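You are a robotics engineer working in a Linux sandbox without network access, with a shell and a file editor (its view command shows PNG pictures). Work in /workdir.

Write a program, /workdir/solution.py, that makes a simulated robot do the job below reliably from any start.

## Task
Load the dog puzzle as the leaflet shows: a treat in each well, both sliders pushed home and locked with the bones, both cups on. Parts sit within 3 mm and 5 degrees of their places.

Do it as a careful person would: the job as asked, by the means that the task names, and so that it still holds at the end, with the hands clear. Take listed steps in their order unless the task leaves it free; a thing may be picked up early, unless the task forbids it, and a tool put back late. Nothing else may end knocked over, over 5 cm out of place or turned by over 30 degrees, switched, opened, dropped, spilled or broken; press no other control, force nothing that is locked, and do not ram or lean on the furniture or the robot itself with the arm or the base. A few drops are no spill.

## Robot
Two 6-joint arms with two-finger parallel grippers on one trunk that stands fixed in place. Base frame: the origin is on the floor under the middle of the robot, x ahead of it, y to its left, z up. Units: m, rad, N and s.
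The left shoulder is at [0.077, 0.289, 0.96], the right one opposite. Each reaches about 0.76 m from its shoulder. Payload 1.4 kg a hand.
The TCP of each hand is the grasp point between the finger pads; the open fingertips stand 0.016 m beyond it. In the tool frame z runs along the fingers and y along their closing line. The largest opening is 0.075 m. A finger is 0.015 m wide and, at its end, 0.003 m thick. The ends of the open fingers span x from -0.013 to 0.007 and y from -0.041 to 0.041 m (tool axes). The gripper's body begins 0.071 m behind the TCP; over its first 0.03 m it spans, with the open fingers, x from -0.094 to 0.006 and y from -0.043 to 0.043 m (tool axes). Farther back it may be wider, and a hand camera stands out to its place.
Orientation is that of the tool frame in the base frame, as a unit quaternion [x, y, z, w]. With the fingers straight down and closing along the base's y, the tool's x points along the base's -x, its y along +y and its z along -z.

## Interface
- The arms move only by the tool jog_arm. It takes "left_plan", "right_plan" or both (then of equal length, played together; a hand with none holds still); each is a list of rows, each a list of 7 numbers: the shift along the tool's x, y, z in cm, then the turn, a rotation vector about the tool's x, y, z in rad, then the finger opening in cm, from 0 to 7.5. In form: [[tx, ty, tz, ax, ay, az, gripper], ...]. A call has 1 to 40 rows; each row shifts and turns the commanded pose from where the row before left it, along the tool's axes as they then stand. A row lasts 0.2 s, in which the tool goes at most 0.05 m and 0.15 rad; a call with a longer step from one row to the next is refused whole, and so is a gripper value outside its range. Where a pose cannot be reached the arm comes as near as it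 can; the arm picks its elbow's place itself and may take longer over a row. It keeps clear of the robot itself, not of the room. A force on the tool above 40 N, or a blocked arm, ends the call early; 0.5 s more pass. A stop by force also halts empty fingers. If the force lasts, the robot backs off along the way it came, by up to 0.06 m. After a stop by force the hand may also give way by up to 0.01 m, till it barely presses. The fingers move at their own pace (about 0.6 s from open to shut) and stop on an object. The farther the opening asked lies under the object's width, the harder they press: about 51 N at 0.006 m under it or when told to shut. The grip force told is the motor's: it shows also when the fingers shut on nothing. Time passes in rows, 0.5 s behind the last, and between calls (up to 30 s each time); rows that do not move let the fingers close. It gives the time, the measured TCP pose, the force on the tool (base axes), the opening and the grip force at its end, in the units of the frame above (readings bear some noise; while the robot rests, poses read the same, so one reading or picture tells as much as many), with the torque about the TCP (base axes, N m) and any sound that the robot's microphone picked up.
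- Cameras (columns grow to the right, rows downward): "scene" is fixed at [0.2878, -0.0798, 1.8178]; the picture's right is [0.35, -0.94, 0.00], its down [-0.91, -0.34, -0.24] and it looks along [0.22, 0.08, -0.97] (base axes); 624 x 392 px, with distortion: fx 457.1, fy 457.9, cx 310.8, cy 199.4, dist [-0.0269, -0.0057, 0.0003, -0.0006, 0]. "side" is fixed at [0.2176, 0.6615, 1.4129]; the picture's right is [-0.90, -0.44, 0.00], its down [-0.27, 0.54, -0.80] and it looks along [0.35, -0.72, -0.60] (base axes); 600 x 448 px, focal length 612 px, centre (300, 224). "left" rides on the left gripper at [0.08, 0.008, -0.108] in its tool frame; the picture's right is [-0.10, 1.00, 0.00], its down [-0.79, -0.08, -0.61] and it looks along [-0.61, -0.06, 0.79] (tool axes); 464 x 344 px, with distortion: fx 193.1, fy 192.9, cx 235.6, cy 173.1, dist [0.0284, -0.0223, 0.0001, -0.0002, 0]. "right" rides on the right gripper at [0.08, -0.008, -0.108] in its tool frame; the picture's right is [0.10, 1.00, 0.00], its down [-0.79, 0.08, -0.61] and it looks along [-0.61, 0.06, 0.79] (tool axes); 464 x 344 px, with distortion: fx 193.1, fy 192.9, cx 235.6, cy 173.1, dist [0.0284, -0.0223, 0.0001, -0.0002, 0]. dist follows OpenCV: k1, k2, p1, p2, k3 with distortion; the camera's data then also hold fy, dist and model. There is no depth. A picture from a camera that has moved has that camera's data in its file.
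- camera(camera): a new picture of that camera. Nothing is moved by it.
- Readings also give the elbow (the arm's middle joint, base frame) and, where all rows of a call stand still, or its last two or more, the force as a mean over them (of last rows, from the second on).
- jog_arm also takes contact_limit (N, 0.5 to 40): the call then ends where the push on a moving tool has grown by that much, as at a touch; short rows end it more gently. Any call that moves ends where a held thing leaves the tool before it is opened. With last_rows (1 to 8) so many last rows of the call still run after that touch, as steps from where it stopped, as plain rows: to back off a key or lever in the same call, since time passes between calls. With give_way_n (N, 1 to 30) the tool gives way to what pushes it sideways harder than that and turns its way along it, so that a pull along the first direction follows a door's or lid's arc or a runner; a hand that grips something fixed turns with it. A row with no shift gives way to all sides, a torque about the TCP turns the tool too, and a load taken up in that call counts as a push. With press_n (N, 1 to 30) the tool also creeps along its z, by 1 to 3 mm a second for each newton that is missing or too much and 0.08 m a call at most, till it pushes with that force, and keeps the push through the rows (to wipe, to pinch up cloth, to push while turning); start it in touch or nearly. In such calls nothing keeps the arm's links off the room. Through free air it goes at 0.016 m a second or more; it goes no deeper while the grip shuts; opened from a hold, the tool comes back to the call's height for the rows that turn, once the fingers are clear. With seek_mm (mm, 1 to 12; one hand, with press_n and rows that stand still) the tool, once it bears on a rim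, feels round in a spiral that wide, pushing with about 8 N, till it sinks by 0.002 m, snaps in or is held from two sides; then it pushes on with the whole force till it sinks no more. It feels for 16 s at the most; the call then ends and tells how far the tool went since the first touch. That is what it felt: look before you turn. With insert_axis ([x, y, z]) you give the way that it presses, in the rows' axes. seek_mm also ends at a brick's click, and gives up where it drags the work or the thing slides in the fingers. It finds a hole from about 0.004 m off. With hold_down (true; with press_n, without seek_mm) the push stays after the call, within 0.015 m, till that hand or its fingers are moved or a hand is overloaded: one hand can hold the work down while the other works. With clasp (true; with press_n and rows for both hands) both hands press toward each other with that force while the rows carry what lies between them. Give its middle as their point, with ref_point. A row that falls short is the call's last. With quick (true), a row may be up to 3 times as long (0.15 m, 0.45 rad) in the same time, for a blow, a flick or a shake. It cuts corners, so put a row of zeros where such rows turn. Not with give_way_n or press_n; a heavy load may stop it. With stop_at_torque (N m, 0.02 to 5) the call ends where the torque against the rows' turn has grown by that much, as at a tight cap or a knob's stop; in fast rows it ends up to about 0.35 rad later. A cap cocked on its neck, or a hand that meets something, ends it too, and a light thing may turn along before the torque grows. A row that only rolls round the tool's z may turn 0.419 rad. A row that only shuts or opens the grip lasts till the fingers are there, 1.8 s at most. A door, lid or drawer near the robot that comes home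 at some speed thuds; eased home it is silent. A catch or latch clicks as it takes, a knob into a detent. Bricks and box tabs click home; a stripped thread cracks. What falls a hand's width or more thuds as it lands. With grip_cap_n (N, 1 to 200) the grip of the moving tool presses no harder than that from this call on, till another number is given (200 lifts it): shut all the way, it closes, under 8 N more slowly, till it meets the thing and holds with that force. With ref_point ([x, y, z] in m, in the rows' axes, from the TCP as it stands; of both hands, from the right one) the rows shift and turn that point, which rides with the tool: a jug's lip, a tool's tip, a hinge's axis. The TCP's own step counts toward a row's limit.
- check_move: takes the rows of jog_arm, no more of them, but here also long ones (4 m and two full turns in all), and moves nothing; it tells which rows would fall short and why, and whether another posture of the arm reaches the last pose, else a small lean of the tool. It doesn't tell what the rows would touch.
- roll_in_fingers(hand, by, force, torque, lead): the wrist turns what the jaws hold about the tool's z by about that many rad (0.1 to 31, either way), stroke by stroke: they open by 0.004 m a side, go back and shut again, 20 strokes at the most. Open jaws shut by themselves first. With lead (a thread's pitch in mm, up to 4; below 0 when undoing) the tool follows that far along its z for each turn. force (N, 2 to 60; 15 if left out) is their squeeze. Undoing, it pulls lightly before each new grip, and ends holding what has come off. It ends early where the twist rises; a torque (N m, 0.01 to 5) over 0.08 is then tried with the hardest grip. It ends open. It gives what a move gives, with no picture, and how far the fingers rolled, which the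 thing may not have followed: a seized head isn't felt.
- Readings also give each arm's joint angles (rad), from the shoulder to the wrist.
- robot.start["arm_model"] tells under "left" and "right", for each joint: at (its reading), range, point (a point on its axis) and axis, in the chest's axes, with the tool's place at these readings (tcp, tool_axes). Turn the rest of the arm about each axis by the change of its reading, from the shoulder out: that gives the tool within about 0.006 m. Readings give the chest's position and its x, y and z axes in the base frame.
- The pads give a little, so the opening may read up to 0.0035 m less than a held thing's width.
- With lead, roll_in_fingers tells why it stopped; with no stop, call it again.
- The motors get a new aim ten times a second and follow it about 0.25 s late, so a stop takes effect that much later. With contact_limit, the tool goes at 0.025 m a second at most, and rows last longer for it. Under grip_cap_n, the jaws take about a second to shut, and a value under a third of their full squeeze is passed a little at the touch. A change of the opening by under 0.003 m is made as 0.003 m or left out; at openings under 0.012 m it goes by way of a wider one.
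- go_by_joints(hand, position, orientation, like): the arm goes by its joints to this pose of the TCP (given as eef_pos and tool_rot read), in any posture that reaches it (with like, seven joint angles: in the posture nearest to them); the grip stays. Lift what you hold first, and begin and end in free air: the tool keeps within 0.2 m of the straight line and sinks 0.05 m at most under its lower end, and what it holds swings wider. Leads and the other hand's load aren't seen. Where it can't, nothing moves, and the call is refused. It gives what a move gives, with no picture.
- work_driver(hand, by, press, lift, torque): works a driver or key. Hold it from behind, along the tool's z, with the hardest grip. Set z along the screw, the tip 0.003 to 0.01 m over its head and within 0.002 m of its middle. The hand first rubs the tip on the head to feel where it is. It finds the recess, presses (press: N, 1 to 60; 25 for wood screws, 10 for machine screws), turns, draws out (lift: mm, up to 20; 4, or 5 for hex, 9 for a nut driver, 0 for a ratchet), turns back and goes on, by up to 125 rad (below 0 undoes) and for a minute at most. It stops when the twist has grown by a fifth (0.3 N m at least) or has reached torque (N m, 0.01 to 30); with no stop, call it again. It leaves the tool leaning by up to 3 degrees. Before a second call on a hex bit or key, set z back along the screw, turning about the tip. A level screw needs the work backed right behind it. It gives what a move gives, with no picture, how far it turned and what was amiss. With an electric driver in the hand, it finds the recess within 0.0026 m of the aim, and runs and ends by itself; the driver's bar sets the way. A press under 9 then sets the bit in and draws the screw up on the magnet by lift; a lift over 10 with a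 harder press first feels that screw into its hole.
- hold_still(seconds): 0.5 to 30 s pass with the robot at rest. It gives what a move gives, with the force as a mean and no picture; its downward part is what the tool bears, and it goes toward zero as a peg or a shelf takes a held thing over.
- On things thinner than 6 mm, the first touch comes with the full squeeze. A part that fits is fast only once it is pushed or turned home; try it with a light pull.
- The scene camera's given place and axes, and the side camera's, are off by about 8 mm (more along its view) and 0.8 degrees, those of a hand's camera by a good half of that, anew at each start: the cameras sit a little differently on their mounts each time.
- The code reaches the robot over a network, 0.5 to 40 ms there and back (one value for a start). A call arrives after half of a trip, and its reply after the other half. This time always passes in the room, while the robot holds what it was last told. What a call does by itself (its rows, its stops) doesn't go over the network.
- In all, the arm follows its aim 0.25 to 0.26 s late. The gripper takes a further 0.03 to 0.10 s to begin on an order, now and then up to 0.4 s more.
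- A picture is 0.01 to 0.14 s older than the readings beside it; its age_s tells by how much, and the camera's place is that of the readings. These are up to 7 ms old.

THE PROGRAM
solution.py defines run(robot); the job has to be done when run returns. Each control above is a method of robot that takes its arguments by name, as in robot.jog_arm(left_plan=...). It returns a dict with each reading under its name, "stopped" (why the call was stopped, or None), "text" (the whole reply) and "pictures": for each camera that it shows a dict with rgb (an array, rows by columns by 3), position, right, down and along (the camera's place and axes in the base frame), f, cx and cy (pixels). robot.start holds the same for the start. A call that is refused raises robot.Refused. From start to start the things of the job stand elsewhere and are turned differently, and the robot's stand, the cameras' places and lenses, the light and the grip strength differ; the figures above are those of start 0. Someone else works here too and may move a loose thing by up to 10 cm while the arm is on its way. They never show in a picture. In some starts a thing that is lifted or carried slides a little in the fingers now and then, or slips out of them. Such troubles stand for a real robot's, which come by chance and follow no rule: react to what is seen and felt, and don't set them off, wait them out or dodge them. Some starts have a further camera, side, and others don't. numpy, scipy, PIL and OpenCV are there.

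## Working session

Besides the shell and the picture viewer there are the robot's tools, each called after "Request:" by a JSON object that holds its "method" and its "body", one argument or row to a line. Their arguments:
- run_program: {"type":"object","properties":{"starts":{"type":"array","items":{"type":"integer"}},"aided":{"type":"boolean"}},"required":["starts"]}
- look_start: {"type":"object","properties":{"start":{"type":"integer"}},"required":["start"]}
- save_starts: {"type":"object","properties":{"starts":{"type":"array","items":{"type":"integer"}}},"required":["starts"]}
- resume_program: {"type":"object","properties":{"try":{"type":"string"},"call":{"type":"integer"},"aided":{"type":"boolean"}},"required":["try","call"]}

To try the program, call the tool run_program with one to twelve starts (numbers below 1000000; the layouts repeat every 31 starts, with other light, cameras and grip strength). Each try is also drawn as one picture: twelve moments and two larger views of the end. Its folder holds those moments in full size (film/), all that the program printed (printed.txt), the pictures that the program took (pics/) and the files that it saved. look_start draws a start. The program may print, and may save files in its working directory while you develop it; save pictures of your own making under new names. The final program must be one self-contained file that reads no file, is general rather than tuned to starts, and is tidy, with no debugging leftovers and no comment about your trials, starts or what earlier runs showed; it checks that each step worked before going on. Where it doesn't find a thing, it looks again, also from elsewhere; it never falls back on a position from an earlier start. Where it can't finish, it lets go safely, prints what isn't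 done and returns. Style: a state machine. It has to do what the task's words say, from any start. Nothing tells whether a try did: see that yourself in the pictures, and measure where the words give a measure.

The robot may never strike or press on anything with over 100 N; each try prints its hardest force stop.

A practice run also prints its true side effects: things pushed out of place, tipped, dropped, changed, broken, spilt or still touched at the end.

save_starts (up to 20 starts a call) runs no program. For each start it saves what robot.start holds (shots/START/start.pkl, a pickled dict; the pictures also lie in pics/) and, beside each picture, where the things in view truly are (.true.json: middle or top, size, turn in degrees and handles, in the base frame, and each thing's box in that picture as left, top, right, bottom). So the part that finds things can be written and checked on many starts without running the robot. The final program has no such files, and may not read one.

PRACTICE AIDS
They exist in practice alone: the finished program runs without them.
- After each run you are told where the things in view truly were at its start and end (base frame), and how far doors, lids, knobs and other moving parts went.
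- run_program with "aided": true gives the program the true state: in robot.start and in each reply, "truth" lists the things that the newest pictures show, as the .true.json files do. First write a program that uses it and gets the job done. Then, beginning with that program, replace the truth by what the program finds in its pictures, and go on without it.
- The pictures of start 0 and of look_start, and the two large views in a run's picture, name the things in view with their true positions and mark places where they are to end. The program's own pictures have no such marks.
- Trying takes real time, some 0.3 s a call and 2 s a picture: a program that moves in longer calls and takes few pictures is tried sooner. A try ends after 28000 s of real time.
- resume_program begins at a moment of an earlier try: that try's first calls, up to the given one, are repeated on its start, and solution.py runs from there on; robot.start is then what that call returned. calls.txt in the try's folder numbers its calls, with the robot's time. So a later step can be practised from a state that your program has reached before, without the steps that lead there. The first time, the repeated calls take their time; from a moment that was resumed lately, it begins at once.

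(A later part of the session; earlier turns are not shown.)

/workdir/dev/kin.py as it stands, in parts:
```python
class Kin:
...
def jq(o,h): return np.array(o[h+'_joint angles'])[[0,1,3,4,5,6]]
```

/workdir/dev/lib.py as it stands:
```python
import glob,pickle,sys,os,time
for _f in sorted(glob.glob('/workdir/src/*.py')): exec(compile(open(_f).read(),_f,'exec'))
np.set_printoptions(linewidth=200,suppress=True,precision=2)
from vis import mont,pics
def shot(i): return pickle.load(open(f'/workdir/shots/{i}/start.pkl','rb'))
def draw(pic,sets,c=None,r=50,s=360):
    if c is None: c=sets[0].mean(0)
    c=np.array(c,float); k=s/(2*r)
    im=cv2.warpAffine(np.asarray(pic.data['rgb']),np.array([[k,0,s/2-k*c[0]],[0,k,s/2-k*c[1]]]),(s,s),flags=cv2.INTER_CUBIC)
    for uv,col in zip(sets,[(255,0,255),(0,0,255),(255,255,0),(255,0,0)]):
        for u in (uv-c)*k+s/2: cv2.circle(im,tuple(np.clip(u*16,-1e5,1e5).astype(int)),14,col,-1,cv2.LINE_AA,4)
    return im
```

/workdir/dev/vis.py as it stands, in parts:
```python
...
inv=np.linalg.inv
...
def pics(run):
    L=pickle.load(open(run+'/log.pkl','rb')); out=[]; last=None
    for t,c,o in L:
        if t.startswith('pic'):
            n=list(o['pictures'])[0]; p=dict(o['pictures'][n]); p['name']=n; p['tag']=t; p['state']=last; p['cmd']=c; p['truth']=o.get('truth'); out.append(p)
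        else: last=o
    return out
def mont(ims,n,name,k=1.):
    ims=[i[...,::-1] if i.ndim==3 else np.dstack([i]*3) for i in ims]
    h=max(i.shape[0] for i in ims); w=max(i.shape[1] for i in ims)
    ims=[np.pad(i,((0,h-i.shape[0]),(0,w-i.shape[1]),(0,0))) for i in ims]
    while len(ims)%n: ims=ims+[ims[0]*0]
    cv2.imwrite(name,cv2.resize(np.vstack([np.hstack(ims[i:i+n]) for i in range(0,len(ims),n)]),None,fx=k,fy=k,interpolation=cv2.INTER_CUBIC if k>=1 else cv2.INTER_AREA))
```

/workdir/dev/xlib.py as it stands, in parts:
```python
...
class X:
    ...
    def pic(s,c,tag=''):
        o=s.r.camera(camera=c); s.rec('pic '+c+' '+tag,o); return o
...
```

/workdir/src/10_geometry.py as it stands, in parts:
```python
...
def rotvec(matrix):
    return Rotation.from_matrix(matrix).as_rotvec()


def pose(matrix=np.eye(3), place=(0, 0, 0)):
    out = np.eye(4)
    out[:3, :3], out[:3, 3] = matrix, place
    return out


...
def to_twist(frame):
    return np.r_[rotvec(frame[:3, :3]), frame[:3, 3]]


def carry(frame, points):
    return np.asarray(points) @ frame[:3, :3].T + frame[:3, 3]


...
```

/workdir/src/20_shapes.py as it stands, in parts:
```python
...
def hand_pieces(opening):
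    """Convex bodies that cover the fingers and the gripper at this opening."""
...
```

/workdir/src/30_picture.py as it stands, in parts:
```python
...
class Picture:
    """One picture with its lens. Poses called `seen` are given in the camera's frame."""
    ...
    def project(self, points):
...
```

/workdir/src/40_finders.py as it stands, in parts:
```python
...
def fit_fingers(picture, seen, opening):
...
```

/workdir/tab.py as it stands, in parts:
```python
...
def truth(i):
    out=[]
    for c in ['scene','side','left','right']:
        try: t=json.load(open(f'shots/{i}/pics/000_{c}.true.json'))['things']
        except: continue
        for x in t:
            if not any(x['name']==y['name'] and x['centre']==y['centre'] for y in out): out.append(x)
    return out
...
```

View /workdir/start0/pics/000_side.png

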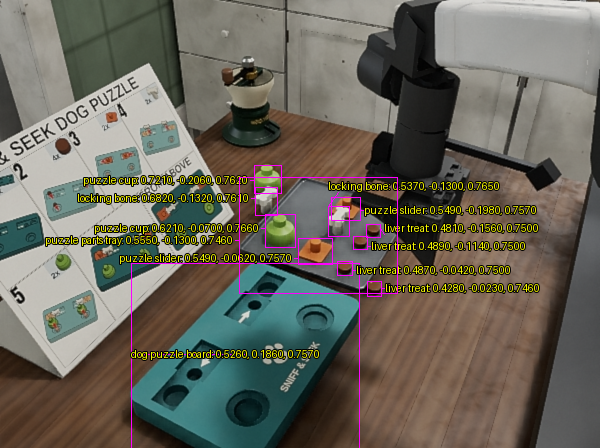

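```bash
cd /workdir; python3 - <<'E'
from tab import *
for i in range(31):
    t=truth(i); s=f'{i} '
    for n,a in [('dog puzzle board','B'),('puzzle parts tray','T'),('liver treat','t'),('puzzle slider','s'),('locking bone','b'),('puzzle cup','c')]:
        xs=[x for x in t if x['name']==n]
        s+=a+' '.join(f"{x['centre'][0]*100:.0f},{x['centre'][1]*100:.0f}"+(f"@{x['yaw']:.0f}" if a in 'Bsb' else '') for x in xs)+'|'
    print(s)
E
cd dev; python3 - <<'E'
from lib import *
P=pics('../runs/004_start8'); print([(i,p['tag']) for i,p in enumerate(P)])
mont([p['rgb'] for p in P if p['name']!='scene'][:16],4,'../v/a.png',.75)
E
```

```text
0 B53,19@-93|T56,-13|t49,-4 49,-11 48,-16 43,-2|s55,-6@-90 55,-20@-90|b54,-13@-90 68,-13@-96|c62,-7 72,-21|
1 B47,19@-98|T50,-13|t45,-4 43,-10 41,-15 35,-7|s50,-6@-90 50,-20@-90|b49,-13@-90 64,-13@115|c57,-7 66,-20|
2 B48,29@-90|T50,-3|t43,5 43,-0 43,-6 31,2|s50,4@-90 50,-10@-90|b49,-3@-90 66,-10@126|c57,3 57,-9|
3 B46,19@-86|T50,-13|t41,-6 43,-10 43,-16 45,-24|s50,-6@-90 50,-20@-90|b49,-14@-37 58,-21@-64|c57,-7 67,-20|
4 B42,23@168|T50,-8|t41,1 45,-2 43,-12 37,-6|s50,-1@-90 50,-15@-90|b49,-8@-90 56,-8@-90|c57,-2 57,-14|
5 B49,24@-90|T50,-8|t43,-0 43,-5 40,-9 31,-20|s49,-1@-87 50,-15@-90|b49,-8@-90 56,-15@-135|c57,-2 68,-15|
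6 B43,18@99|T50,-13|t43,-5 43,-10 43,-16 33,-7|s50,-6@-90 50,-20@-90|b49,-13@-90 64,-10@-55|c57,-7 57,-19|
7 B48,19@0|T50,-13|t43,-5 43,-10 43,-16 37,-3|s50,-6@-90 50,-20@-90|b49,-13@-90 64,-13@-65|c57,-7 58,-15|
8 B47,14@-88|T50,-18|t43,-10 43,-15 43,-21 31,-9|s50,-11@-90 50,-25@-90|b49,-18@-90 64,-16@111|c57,-12 56,-25|
9 B48,9@-84|T50,-23|t43,-16 43,-20 42,-26 35,-23|s50,-16@-90 50,-30@-90|b49,-23@-90 60,-21@159|c67,-30 57,-29|
10 B49,28@-90|T50,-3|t44,5 43,-0 43,-6 32,-6|s50,4@-90 50,-10@-90|b49,-3@-90 67,-6@108|c59,4 57,-9|
11 B47,19@-87|T50,-13|t41,-4 41,-11 43,-16 30,-18|s50,-6@-90 50,-20@-90|b52,-13@-173 63,-10@-173|c57,-7 66,-21|
12 B49,18@-90|T50,-13|t43,-5 43,-10 43,-16 40,-22|s48,-4@95 50,-20@-90|b52,-13@-130 58,-20@96|c56,-7 65,-15|
13 B48,18@-82|T50,-13|t41,-5 43,-10 43,-16 42,-21|s50,-6@-90 50,-20@-90|b49,-13@-90 67,-18@23|c57,-7 57,-19|
14 B54,14@-90|T56,-18|t46,-12 48,-15 48,-21 40,-18|s55,-11@-90 55,-25@-90|b54,-18@-90 73,-24@75|c62,-12 62,-24|
15 B47,8@-174|T50,-23|t45,-14 43,-20 43,-26 33,-21|s50,-16@85 50,-30@-90|b49,-23@-90 64,-22@-97|c58,-16 57,-29|
16 B49,24@-90|T50,-8|t41,-2 43,-5 40,-11 31,-17|s47,1@-151 50,-15@-90|b49,-7@38 68,-14@40|c57,-2 58,-12|
17 B47,28@123|T50,-3|t42,3 43,-0 45,-5 32,-6|s50,5@82 50,-10@-90|b49,-3@-90 67,-6@-120|c57,3 58,-12|
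18 B48,29@-96|T50,-3|t41,4 43,-0 41,-6 34,-8|s50,4@-90 50,-10@-90|b49,-3@-90 64,1@-44|c67,-9 57,-9|
19 B49,18@-90|T50,-13|t43,-5 43,-10 52,-13 34,-18|s50,-6@-90 50,-20@-90|b49,-13@-90 67,-20@52|c58,-6 57,-19|
20 B48,18@-77|T56,-13|t48,-5 48,-10 48,-16 48,-24|s55,-4@-120 55,-20@-90|b54,-13@-90 61,-13@-90|c62,-7 72,-20|
21 B45,24@-107|T50,-8|t41,-1 43,-5 43,-11 34,-12|s49,0@151 50,-15@-90|b49,-8@-90 67,-11@-64|c58,-1 57,-12|
22 B38,19@154|T50,-13|t43,-5 45,-12 41,-12 37,-24|s50,-6@-90 50,-20@-90|b49,-13@-90 66,-11@71|c57,-7 59,-20|
23 B49,14@-90|T50,-18|t43,-10 40,-16 41,-22 37,-27|s49,-10@-102 50,-25@-90|b49,-18@-90 67,-25@-44|c59,-13 58,-21|
24 B47,18@165|T50,-13|t44,-4 43,-10 42,-16 37,-1|s50,-6@-90 50,-20@-90|b49,-13@-90 68,-15@12|c57,-7 57,-17|
25 B49,18@-90|T50,-13|t41,-5 41,-10 43,-16 31,-20|s50,-6@-90 50,-20@-90|b49,-13@-90 64,-13@53|c57,-7 57,-19|
26 B49,8@-101|T56,-23|t46,-16 48,-20 48,-26 39,-14|s55,-16@-90 55,-30@-90|b54,-23@-90 73,-28@-55|c62,-17 64,-31|
27 B49,14@-90|T50,-18|t41,-11 43,-15 43,-21 40,-28|s50,-11@-90 50,-25@-90|b49,-18@-90 56,-18@-90|c57,-12 57,-24|
28 B43,19@-32|T50,-13|t43,-5 43,-10 43,-16 29,-11|s50,-6@-90 50,-20@-90|b49,-13@-90 56,-13@-90|c57,-7 68,-19|
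29 B49,18@-90|T50,-13|t43,-5 43,-10 43,-16 37,-14|s50,-6@-90 50,-20@-90|b49,-13@-90 65,-18@-168|c57,-7 57,-17|
30 B49,8@-90|T50,-23|t43,-15 41,-21 43,-26 36,-26|s50,-16@-90 50,-30@-90|b50,-23@82 68,-29@176|c57,-20 57,-29|
[(0, 'pic scene '), (1, 'pic side '), (2, 'pic left fingers'), (3, 'pic left fingers'), (4, 'pic left fingers'), (5, 'pic left fingers'), (6, 'pic left fingers'), (7, 'pic left board'), (8, 'pic left board'), (9, 'pic left board'), (10, 'pic left board'), (11, 'pic left board'), (12, 'pic left board'), (13, 'pic left board'), (14, 'pic left board'), (15, 'pic left board'), (16, 'pic left board'), (17, 'pic left board'), (18, 'pic left board'), (19, 'pic left board'), (20, 'pic right parts'), (21, 'pic right parts'), (22, 'pic right parts'), (23, 'pic right parts'), (24, 'pic right parts'), (25, 'pic right parts'), (26, 'pic right parts'), (27, 'pic right parts'), (28, 'pic right parts')]
```

View /workdir/v/a.png

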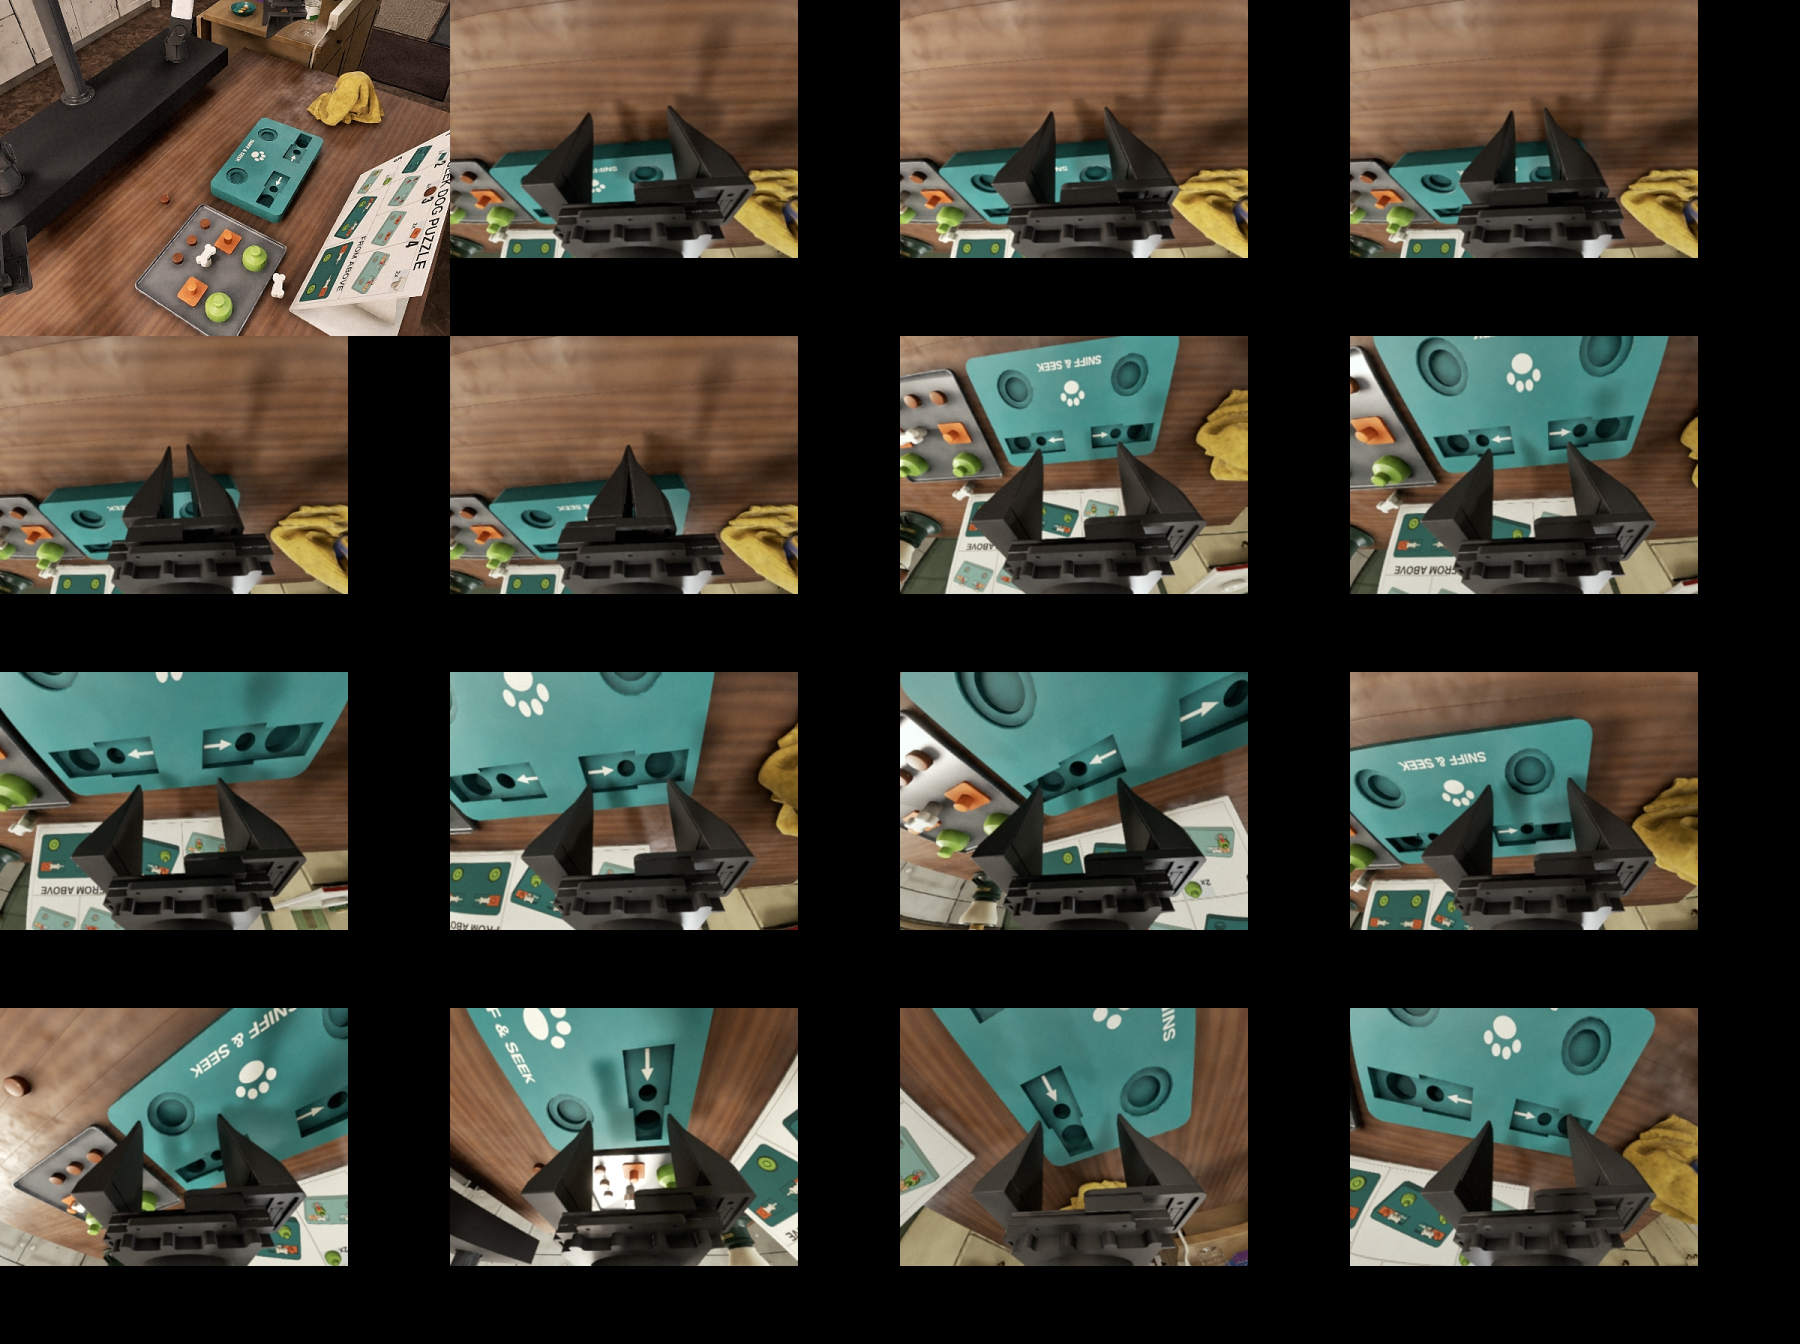

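```bash
cd /workdir; ls runs/003_start8/pics | head; cat > dev/k1.py <<'E'
from lib import *
exec(open('kin.py').read())
from scipy.optimize import least_squares
np.set_printoptions(precision=5)
def Rr(a,t): return rot(np.eye(3)[a]*t)
def fk(u,p):
    O,U,F,B,L,wx,wy,wz,bx,by,bz=p
    fore=u[1]+u[2]-B; h=u[1]+u[2]+u[3]
    out=O+U*np.sin(u[1])+F*np.sin(fore)+L*np.sin(h); up=U*np.cos(u[1])+F*np.cos(fore)+L*np.cos(h)
    R=Rr(2,u[0])@Rr(1,h)@Rr(0,u[4])@Rr(2,u[5])
    return pose(R,np.array([out*np.cos(u[0]),out*np.sin(u[0]),up])+R@[wx,wy,wz]+[bx,by,bz])
rng=np.random.default_rng(0); D=[]; M={'left':[],'right':[]}; C=[]
for i in range(31):
    s=shot(i); C.append(np.r_[s['chest position'],np.ravel(s['chest axes'])[[1,2,5]],s['arm_model']['left']['point'][0],s['arm_model']['left']['point'][1][2]])
    for h,sg in(('left',-1),('right',1)):
        K=Kin(s,h); q=K.at+rng.normal(0,.4,6); T=K.fk(q); T[:3,3]-=[K.pt[0][0],K.pt[0][1],K.pt[1][2]]
        D.append((np.array([sg*q[0],q[1],q[2],q[3],sg*(q[4]-np.pi/2),sg*q[5]]),T))
        m=inv(K.M)@Picture(s['pictures'][h]).told; M[h].append(np.r_[to_twist(m),s['pictures'][h]['f'],s['pictures'][h]['rgb'].shape[:2]])
f=lambda p:np.ravel([np.r_[(fk(u,p)-T)[:3,3],.2*rotvec(fk(u,p)[:3,:3].T@T[:3,:3])] for u,T in D])
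r=least_squares(f,[.02,.264,.252,.24,.0737,.0436,0,.167,0,0,0]); print(r.x,r.fun.reshape(-1,6).std(0))
print(np.mean(C,0),np.std(C,0))
for h in M: print(h,np.mean(M[h],0),np.std(M[h],0))
E
cd dev; python3 k1.py; cat ../runs/004_start8/calls.txt | head -8; python3 - <<'E'
import pickle
L=pickle.load(open('/workdir/runs/004_start8/log.pkl','rb'))
print(L[1][2]['text']); print(L[1][2].keys())
E
```

```text
000_scene.png
[ 0.02002  0.26401  0.25223  0.24013  0.07403  0.04401  0.       0.16627 -0.00001  0.00001 -0.00001] [0.00004 0.00004 0.00003 0.00001 0.00001 0.00001]
[-0.00002 -0.00002  0.95998  0.       0.       0.       0.06     0.3     -0.0409   0.     ] [0.00014 0.00011 0.0001  0.      0.      0.      0.      0.      0.      0.     ]
left [ -0.49643  -0.54767   1.60158   0.07971   0.0079   -0.10699 193.1     344.      464.     ] [0.0012  0.00077 0.00091 0.00102 0.00089 0.00017 0.      0.      0.     ]
right [ -0.53352  -0.48402   1.41541   0.07976  -0.00774  -0.10753 193.1     344.      464.     ] [0.00113 0.00082 0.00088 0.00073 0.0006  0.00019 0.      0.      0.     ]
1 0.8 s jog_arm
2 1.5 s jog_arm
3 2.2 s jog_arm
4 5.4 s jog_arm
5 7.5 s jog_arm
6 7.5 s camera
7 7.5 s camera
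8 10.0 s jog_arm
clock: 0.8
left_eef_pos: [0.2661, 0.0681, 0.9684]
left_tool_rot: [0.001, 1.0, -0.002, 0.005]
left_force: [0.4, -0.7, -0.6]
left_mean force: [-0.01, 0.17, 0.09]
left_moment: [0.01, 0.01, 0.02]
left_opening: 0.0751
left_gripper_force: 0.1
left_joint angles: [0.75, 0.257, 0.0, 1.58, 1.297, 1.576, 0.749]
left_elbow: [0.124, 0.2409, 1.2149]
right_eef_pos: [0.3192, -0.235, 0.9683]
right_tool_rot: [0.001, 1.0, 0.005, 0.007]
right_force: [0.2, 1.2, -0.1]
right_mean force: [0.01, -0.1, -0.16]
right_moment: [0.02, 0.04, -0.02]
right_opening: 0.0751
right_gripper_force: 0.0
right_joint angles: [0.206, 0.131, 0.0, 1.731, 1.265, 1.564, 0.208]
right_elbow: [0.113, -0.2889, 1.222]
left joints allow a turn about the tool's z of: [2.967, -1.222]
chest position: [-0.0001, -0.0001, 0.9598]
chest axes: [[1.0, 0.0, 0.0], [0.0, 1.0, 0.0], [0.0, 0.0, 1.0]]
dict_keys(['stopped', 'text', 'clock', 'left_eef_pos', 'left_tool_rot', 'left_force', 'left_mean force', 'left_moment', 'left_opening', 'left_gripper_force', 'left_joint angles', 'left_elbow', 'right_eef_pos', 'right_tool_rot', 'right_force', 'right_mean force', 'right_moment', 'right_opening', 'right_gripper_force', 'right_joint angles', 'right_elbow', "left joints allow a turn about the tool's z of", 'chest position', 'chest axes', 'truth', 'pictures'])
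```

```bash
cd /workdir/dev; cat >> k1.py <<'E'
print('readings')
D=[];M={'left':[],'right':[]}
O=[shot(i) for i in range(31)]+[o for t,c,o in pickle.load(open('../runs/004_start8/log.pkl','rb')) if 'clock' in o and 'left_eef_pos' in o]
for s in O:
    for h,sg in(('left',-1),('right',1)):
        q=jq(s,h); T=pose(Rotation.from_quat(s[h+'_tool_rot']).as_matrix(),s[h+'_eef_pos'])
        if h in s['pictures']: M[h].append(to_twist(inv(T)@Picture(s['pictures'][h]).told))
        T[:3,3]-=[.06,-.3*sg,.96]
        D.append((np.array([sg*q[0],q[1],q[2],q[3],sg*(q[4]-np.pi/2),sg*q[5]]),T))
e=f(r.x).reshape(-1,6); print(e.mean(0),e.std(0))
for h in M: print(h,np.mean(M[h],0),np.std(M[h],0))
E
python3 k1.py | tail -4
python3 - <<'E'
from lib import *
P=pics('../runs/004_start8'); ims=[]
for i in (2,4,6,20,22,24):
    p=P[i]; pic=Picture(p); h=p['name']; op=p['state'][h+'_opening']
    f=fit_fingers(pic,inv(CAMERA_MOUNT[h]),op); print(i,op,f.agree,round(f.share,2),(inv(f.seen)-CAMERA_MOUNT[h])[:3,3]*1000)
    im=np.array(p['rgb']).copy()
    for pc in hand_pieces(op):
        cv2.polylines(im,[cv2.convexHull(pic.project(carry(f.seen,pc)).astype(np.int32))],True,(255,255,0))
    ims.append(im)
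mont(ims,3,'../v/a.png',1.2)
E
```

```text
readings
[ 0.00005 -0.00007  0.00003  0.      -0.00003  0.00007] [0.00025 0.00024 0.00025 0.0002  0.00021 0.00022]
left [-0.49631 -0.54762  1.60145  0.07974  0.00782 -0.10699] [0.0014  0.00103 0.00102 0.00101 0.00088 0.00022]
right [-0.53317 -0.48372  1.41511  0.07977 -0.0078  -0.10755] [0.00133 0.00114 0.00097 0.00071 0.00062 0.00016]
2 0.0751 72 0.82 [-4.7  -2.18 -2.03]
4 0.03 62 0.7 [-3.49 -1.91 -2.12]
6 0.0 57 0.65 [ 1.82 -1.57 -4.67]
20 0.0751 65 0.74 [ 2.81  0.93 -4.02]
22 0.0751 80 0.91 [ 3.7   1.05 -5.45]
24 0.0751 70 0.8 [ 3.39  1.11 -6.02]
```

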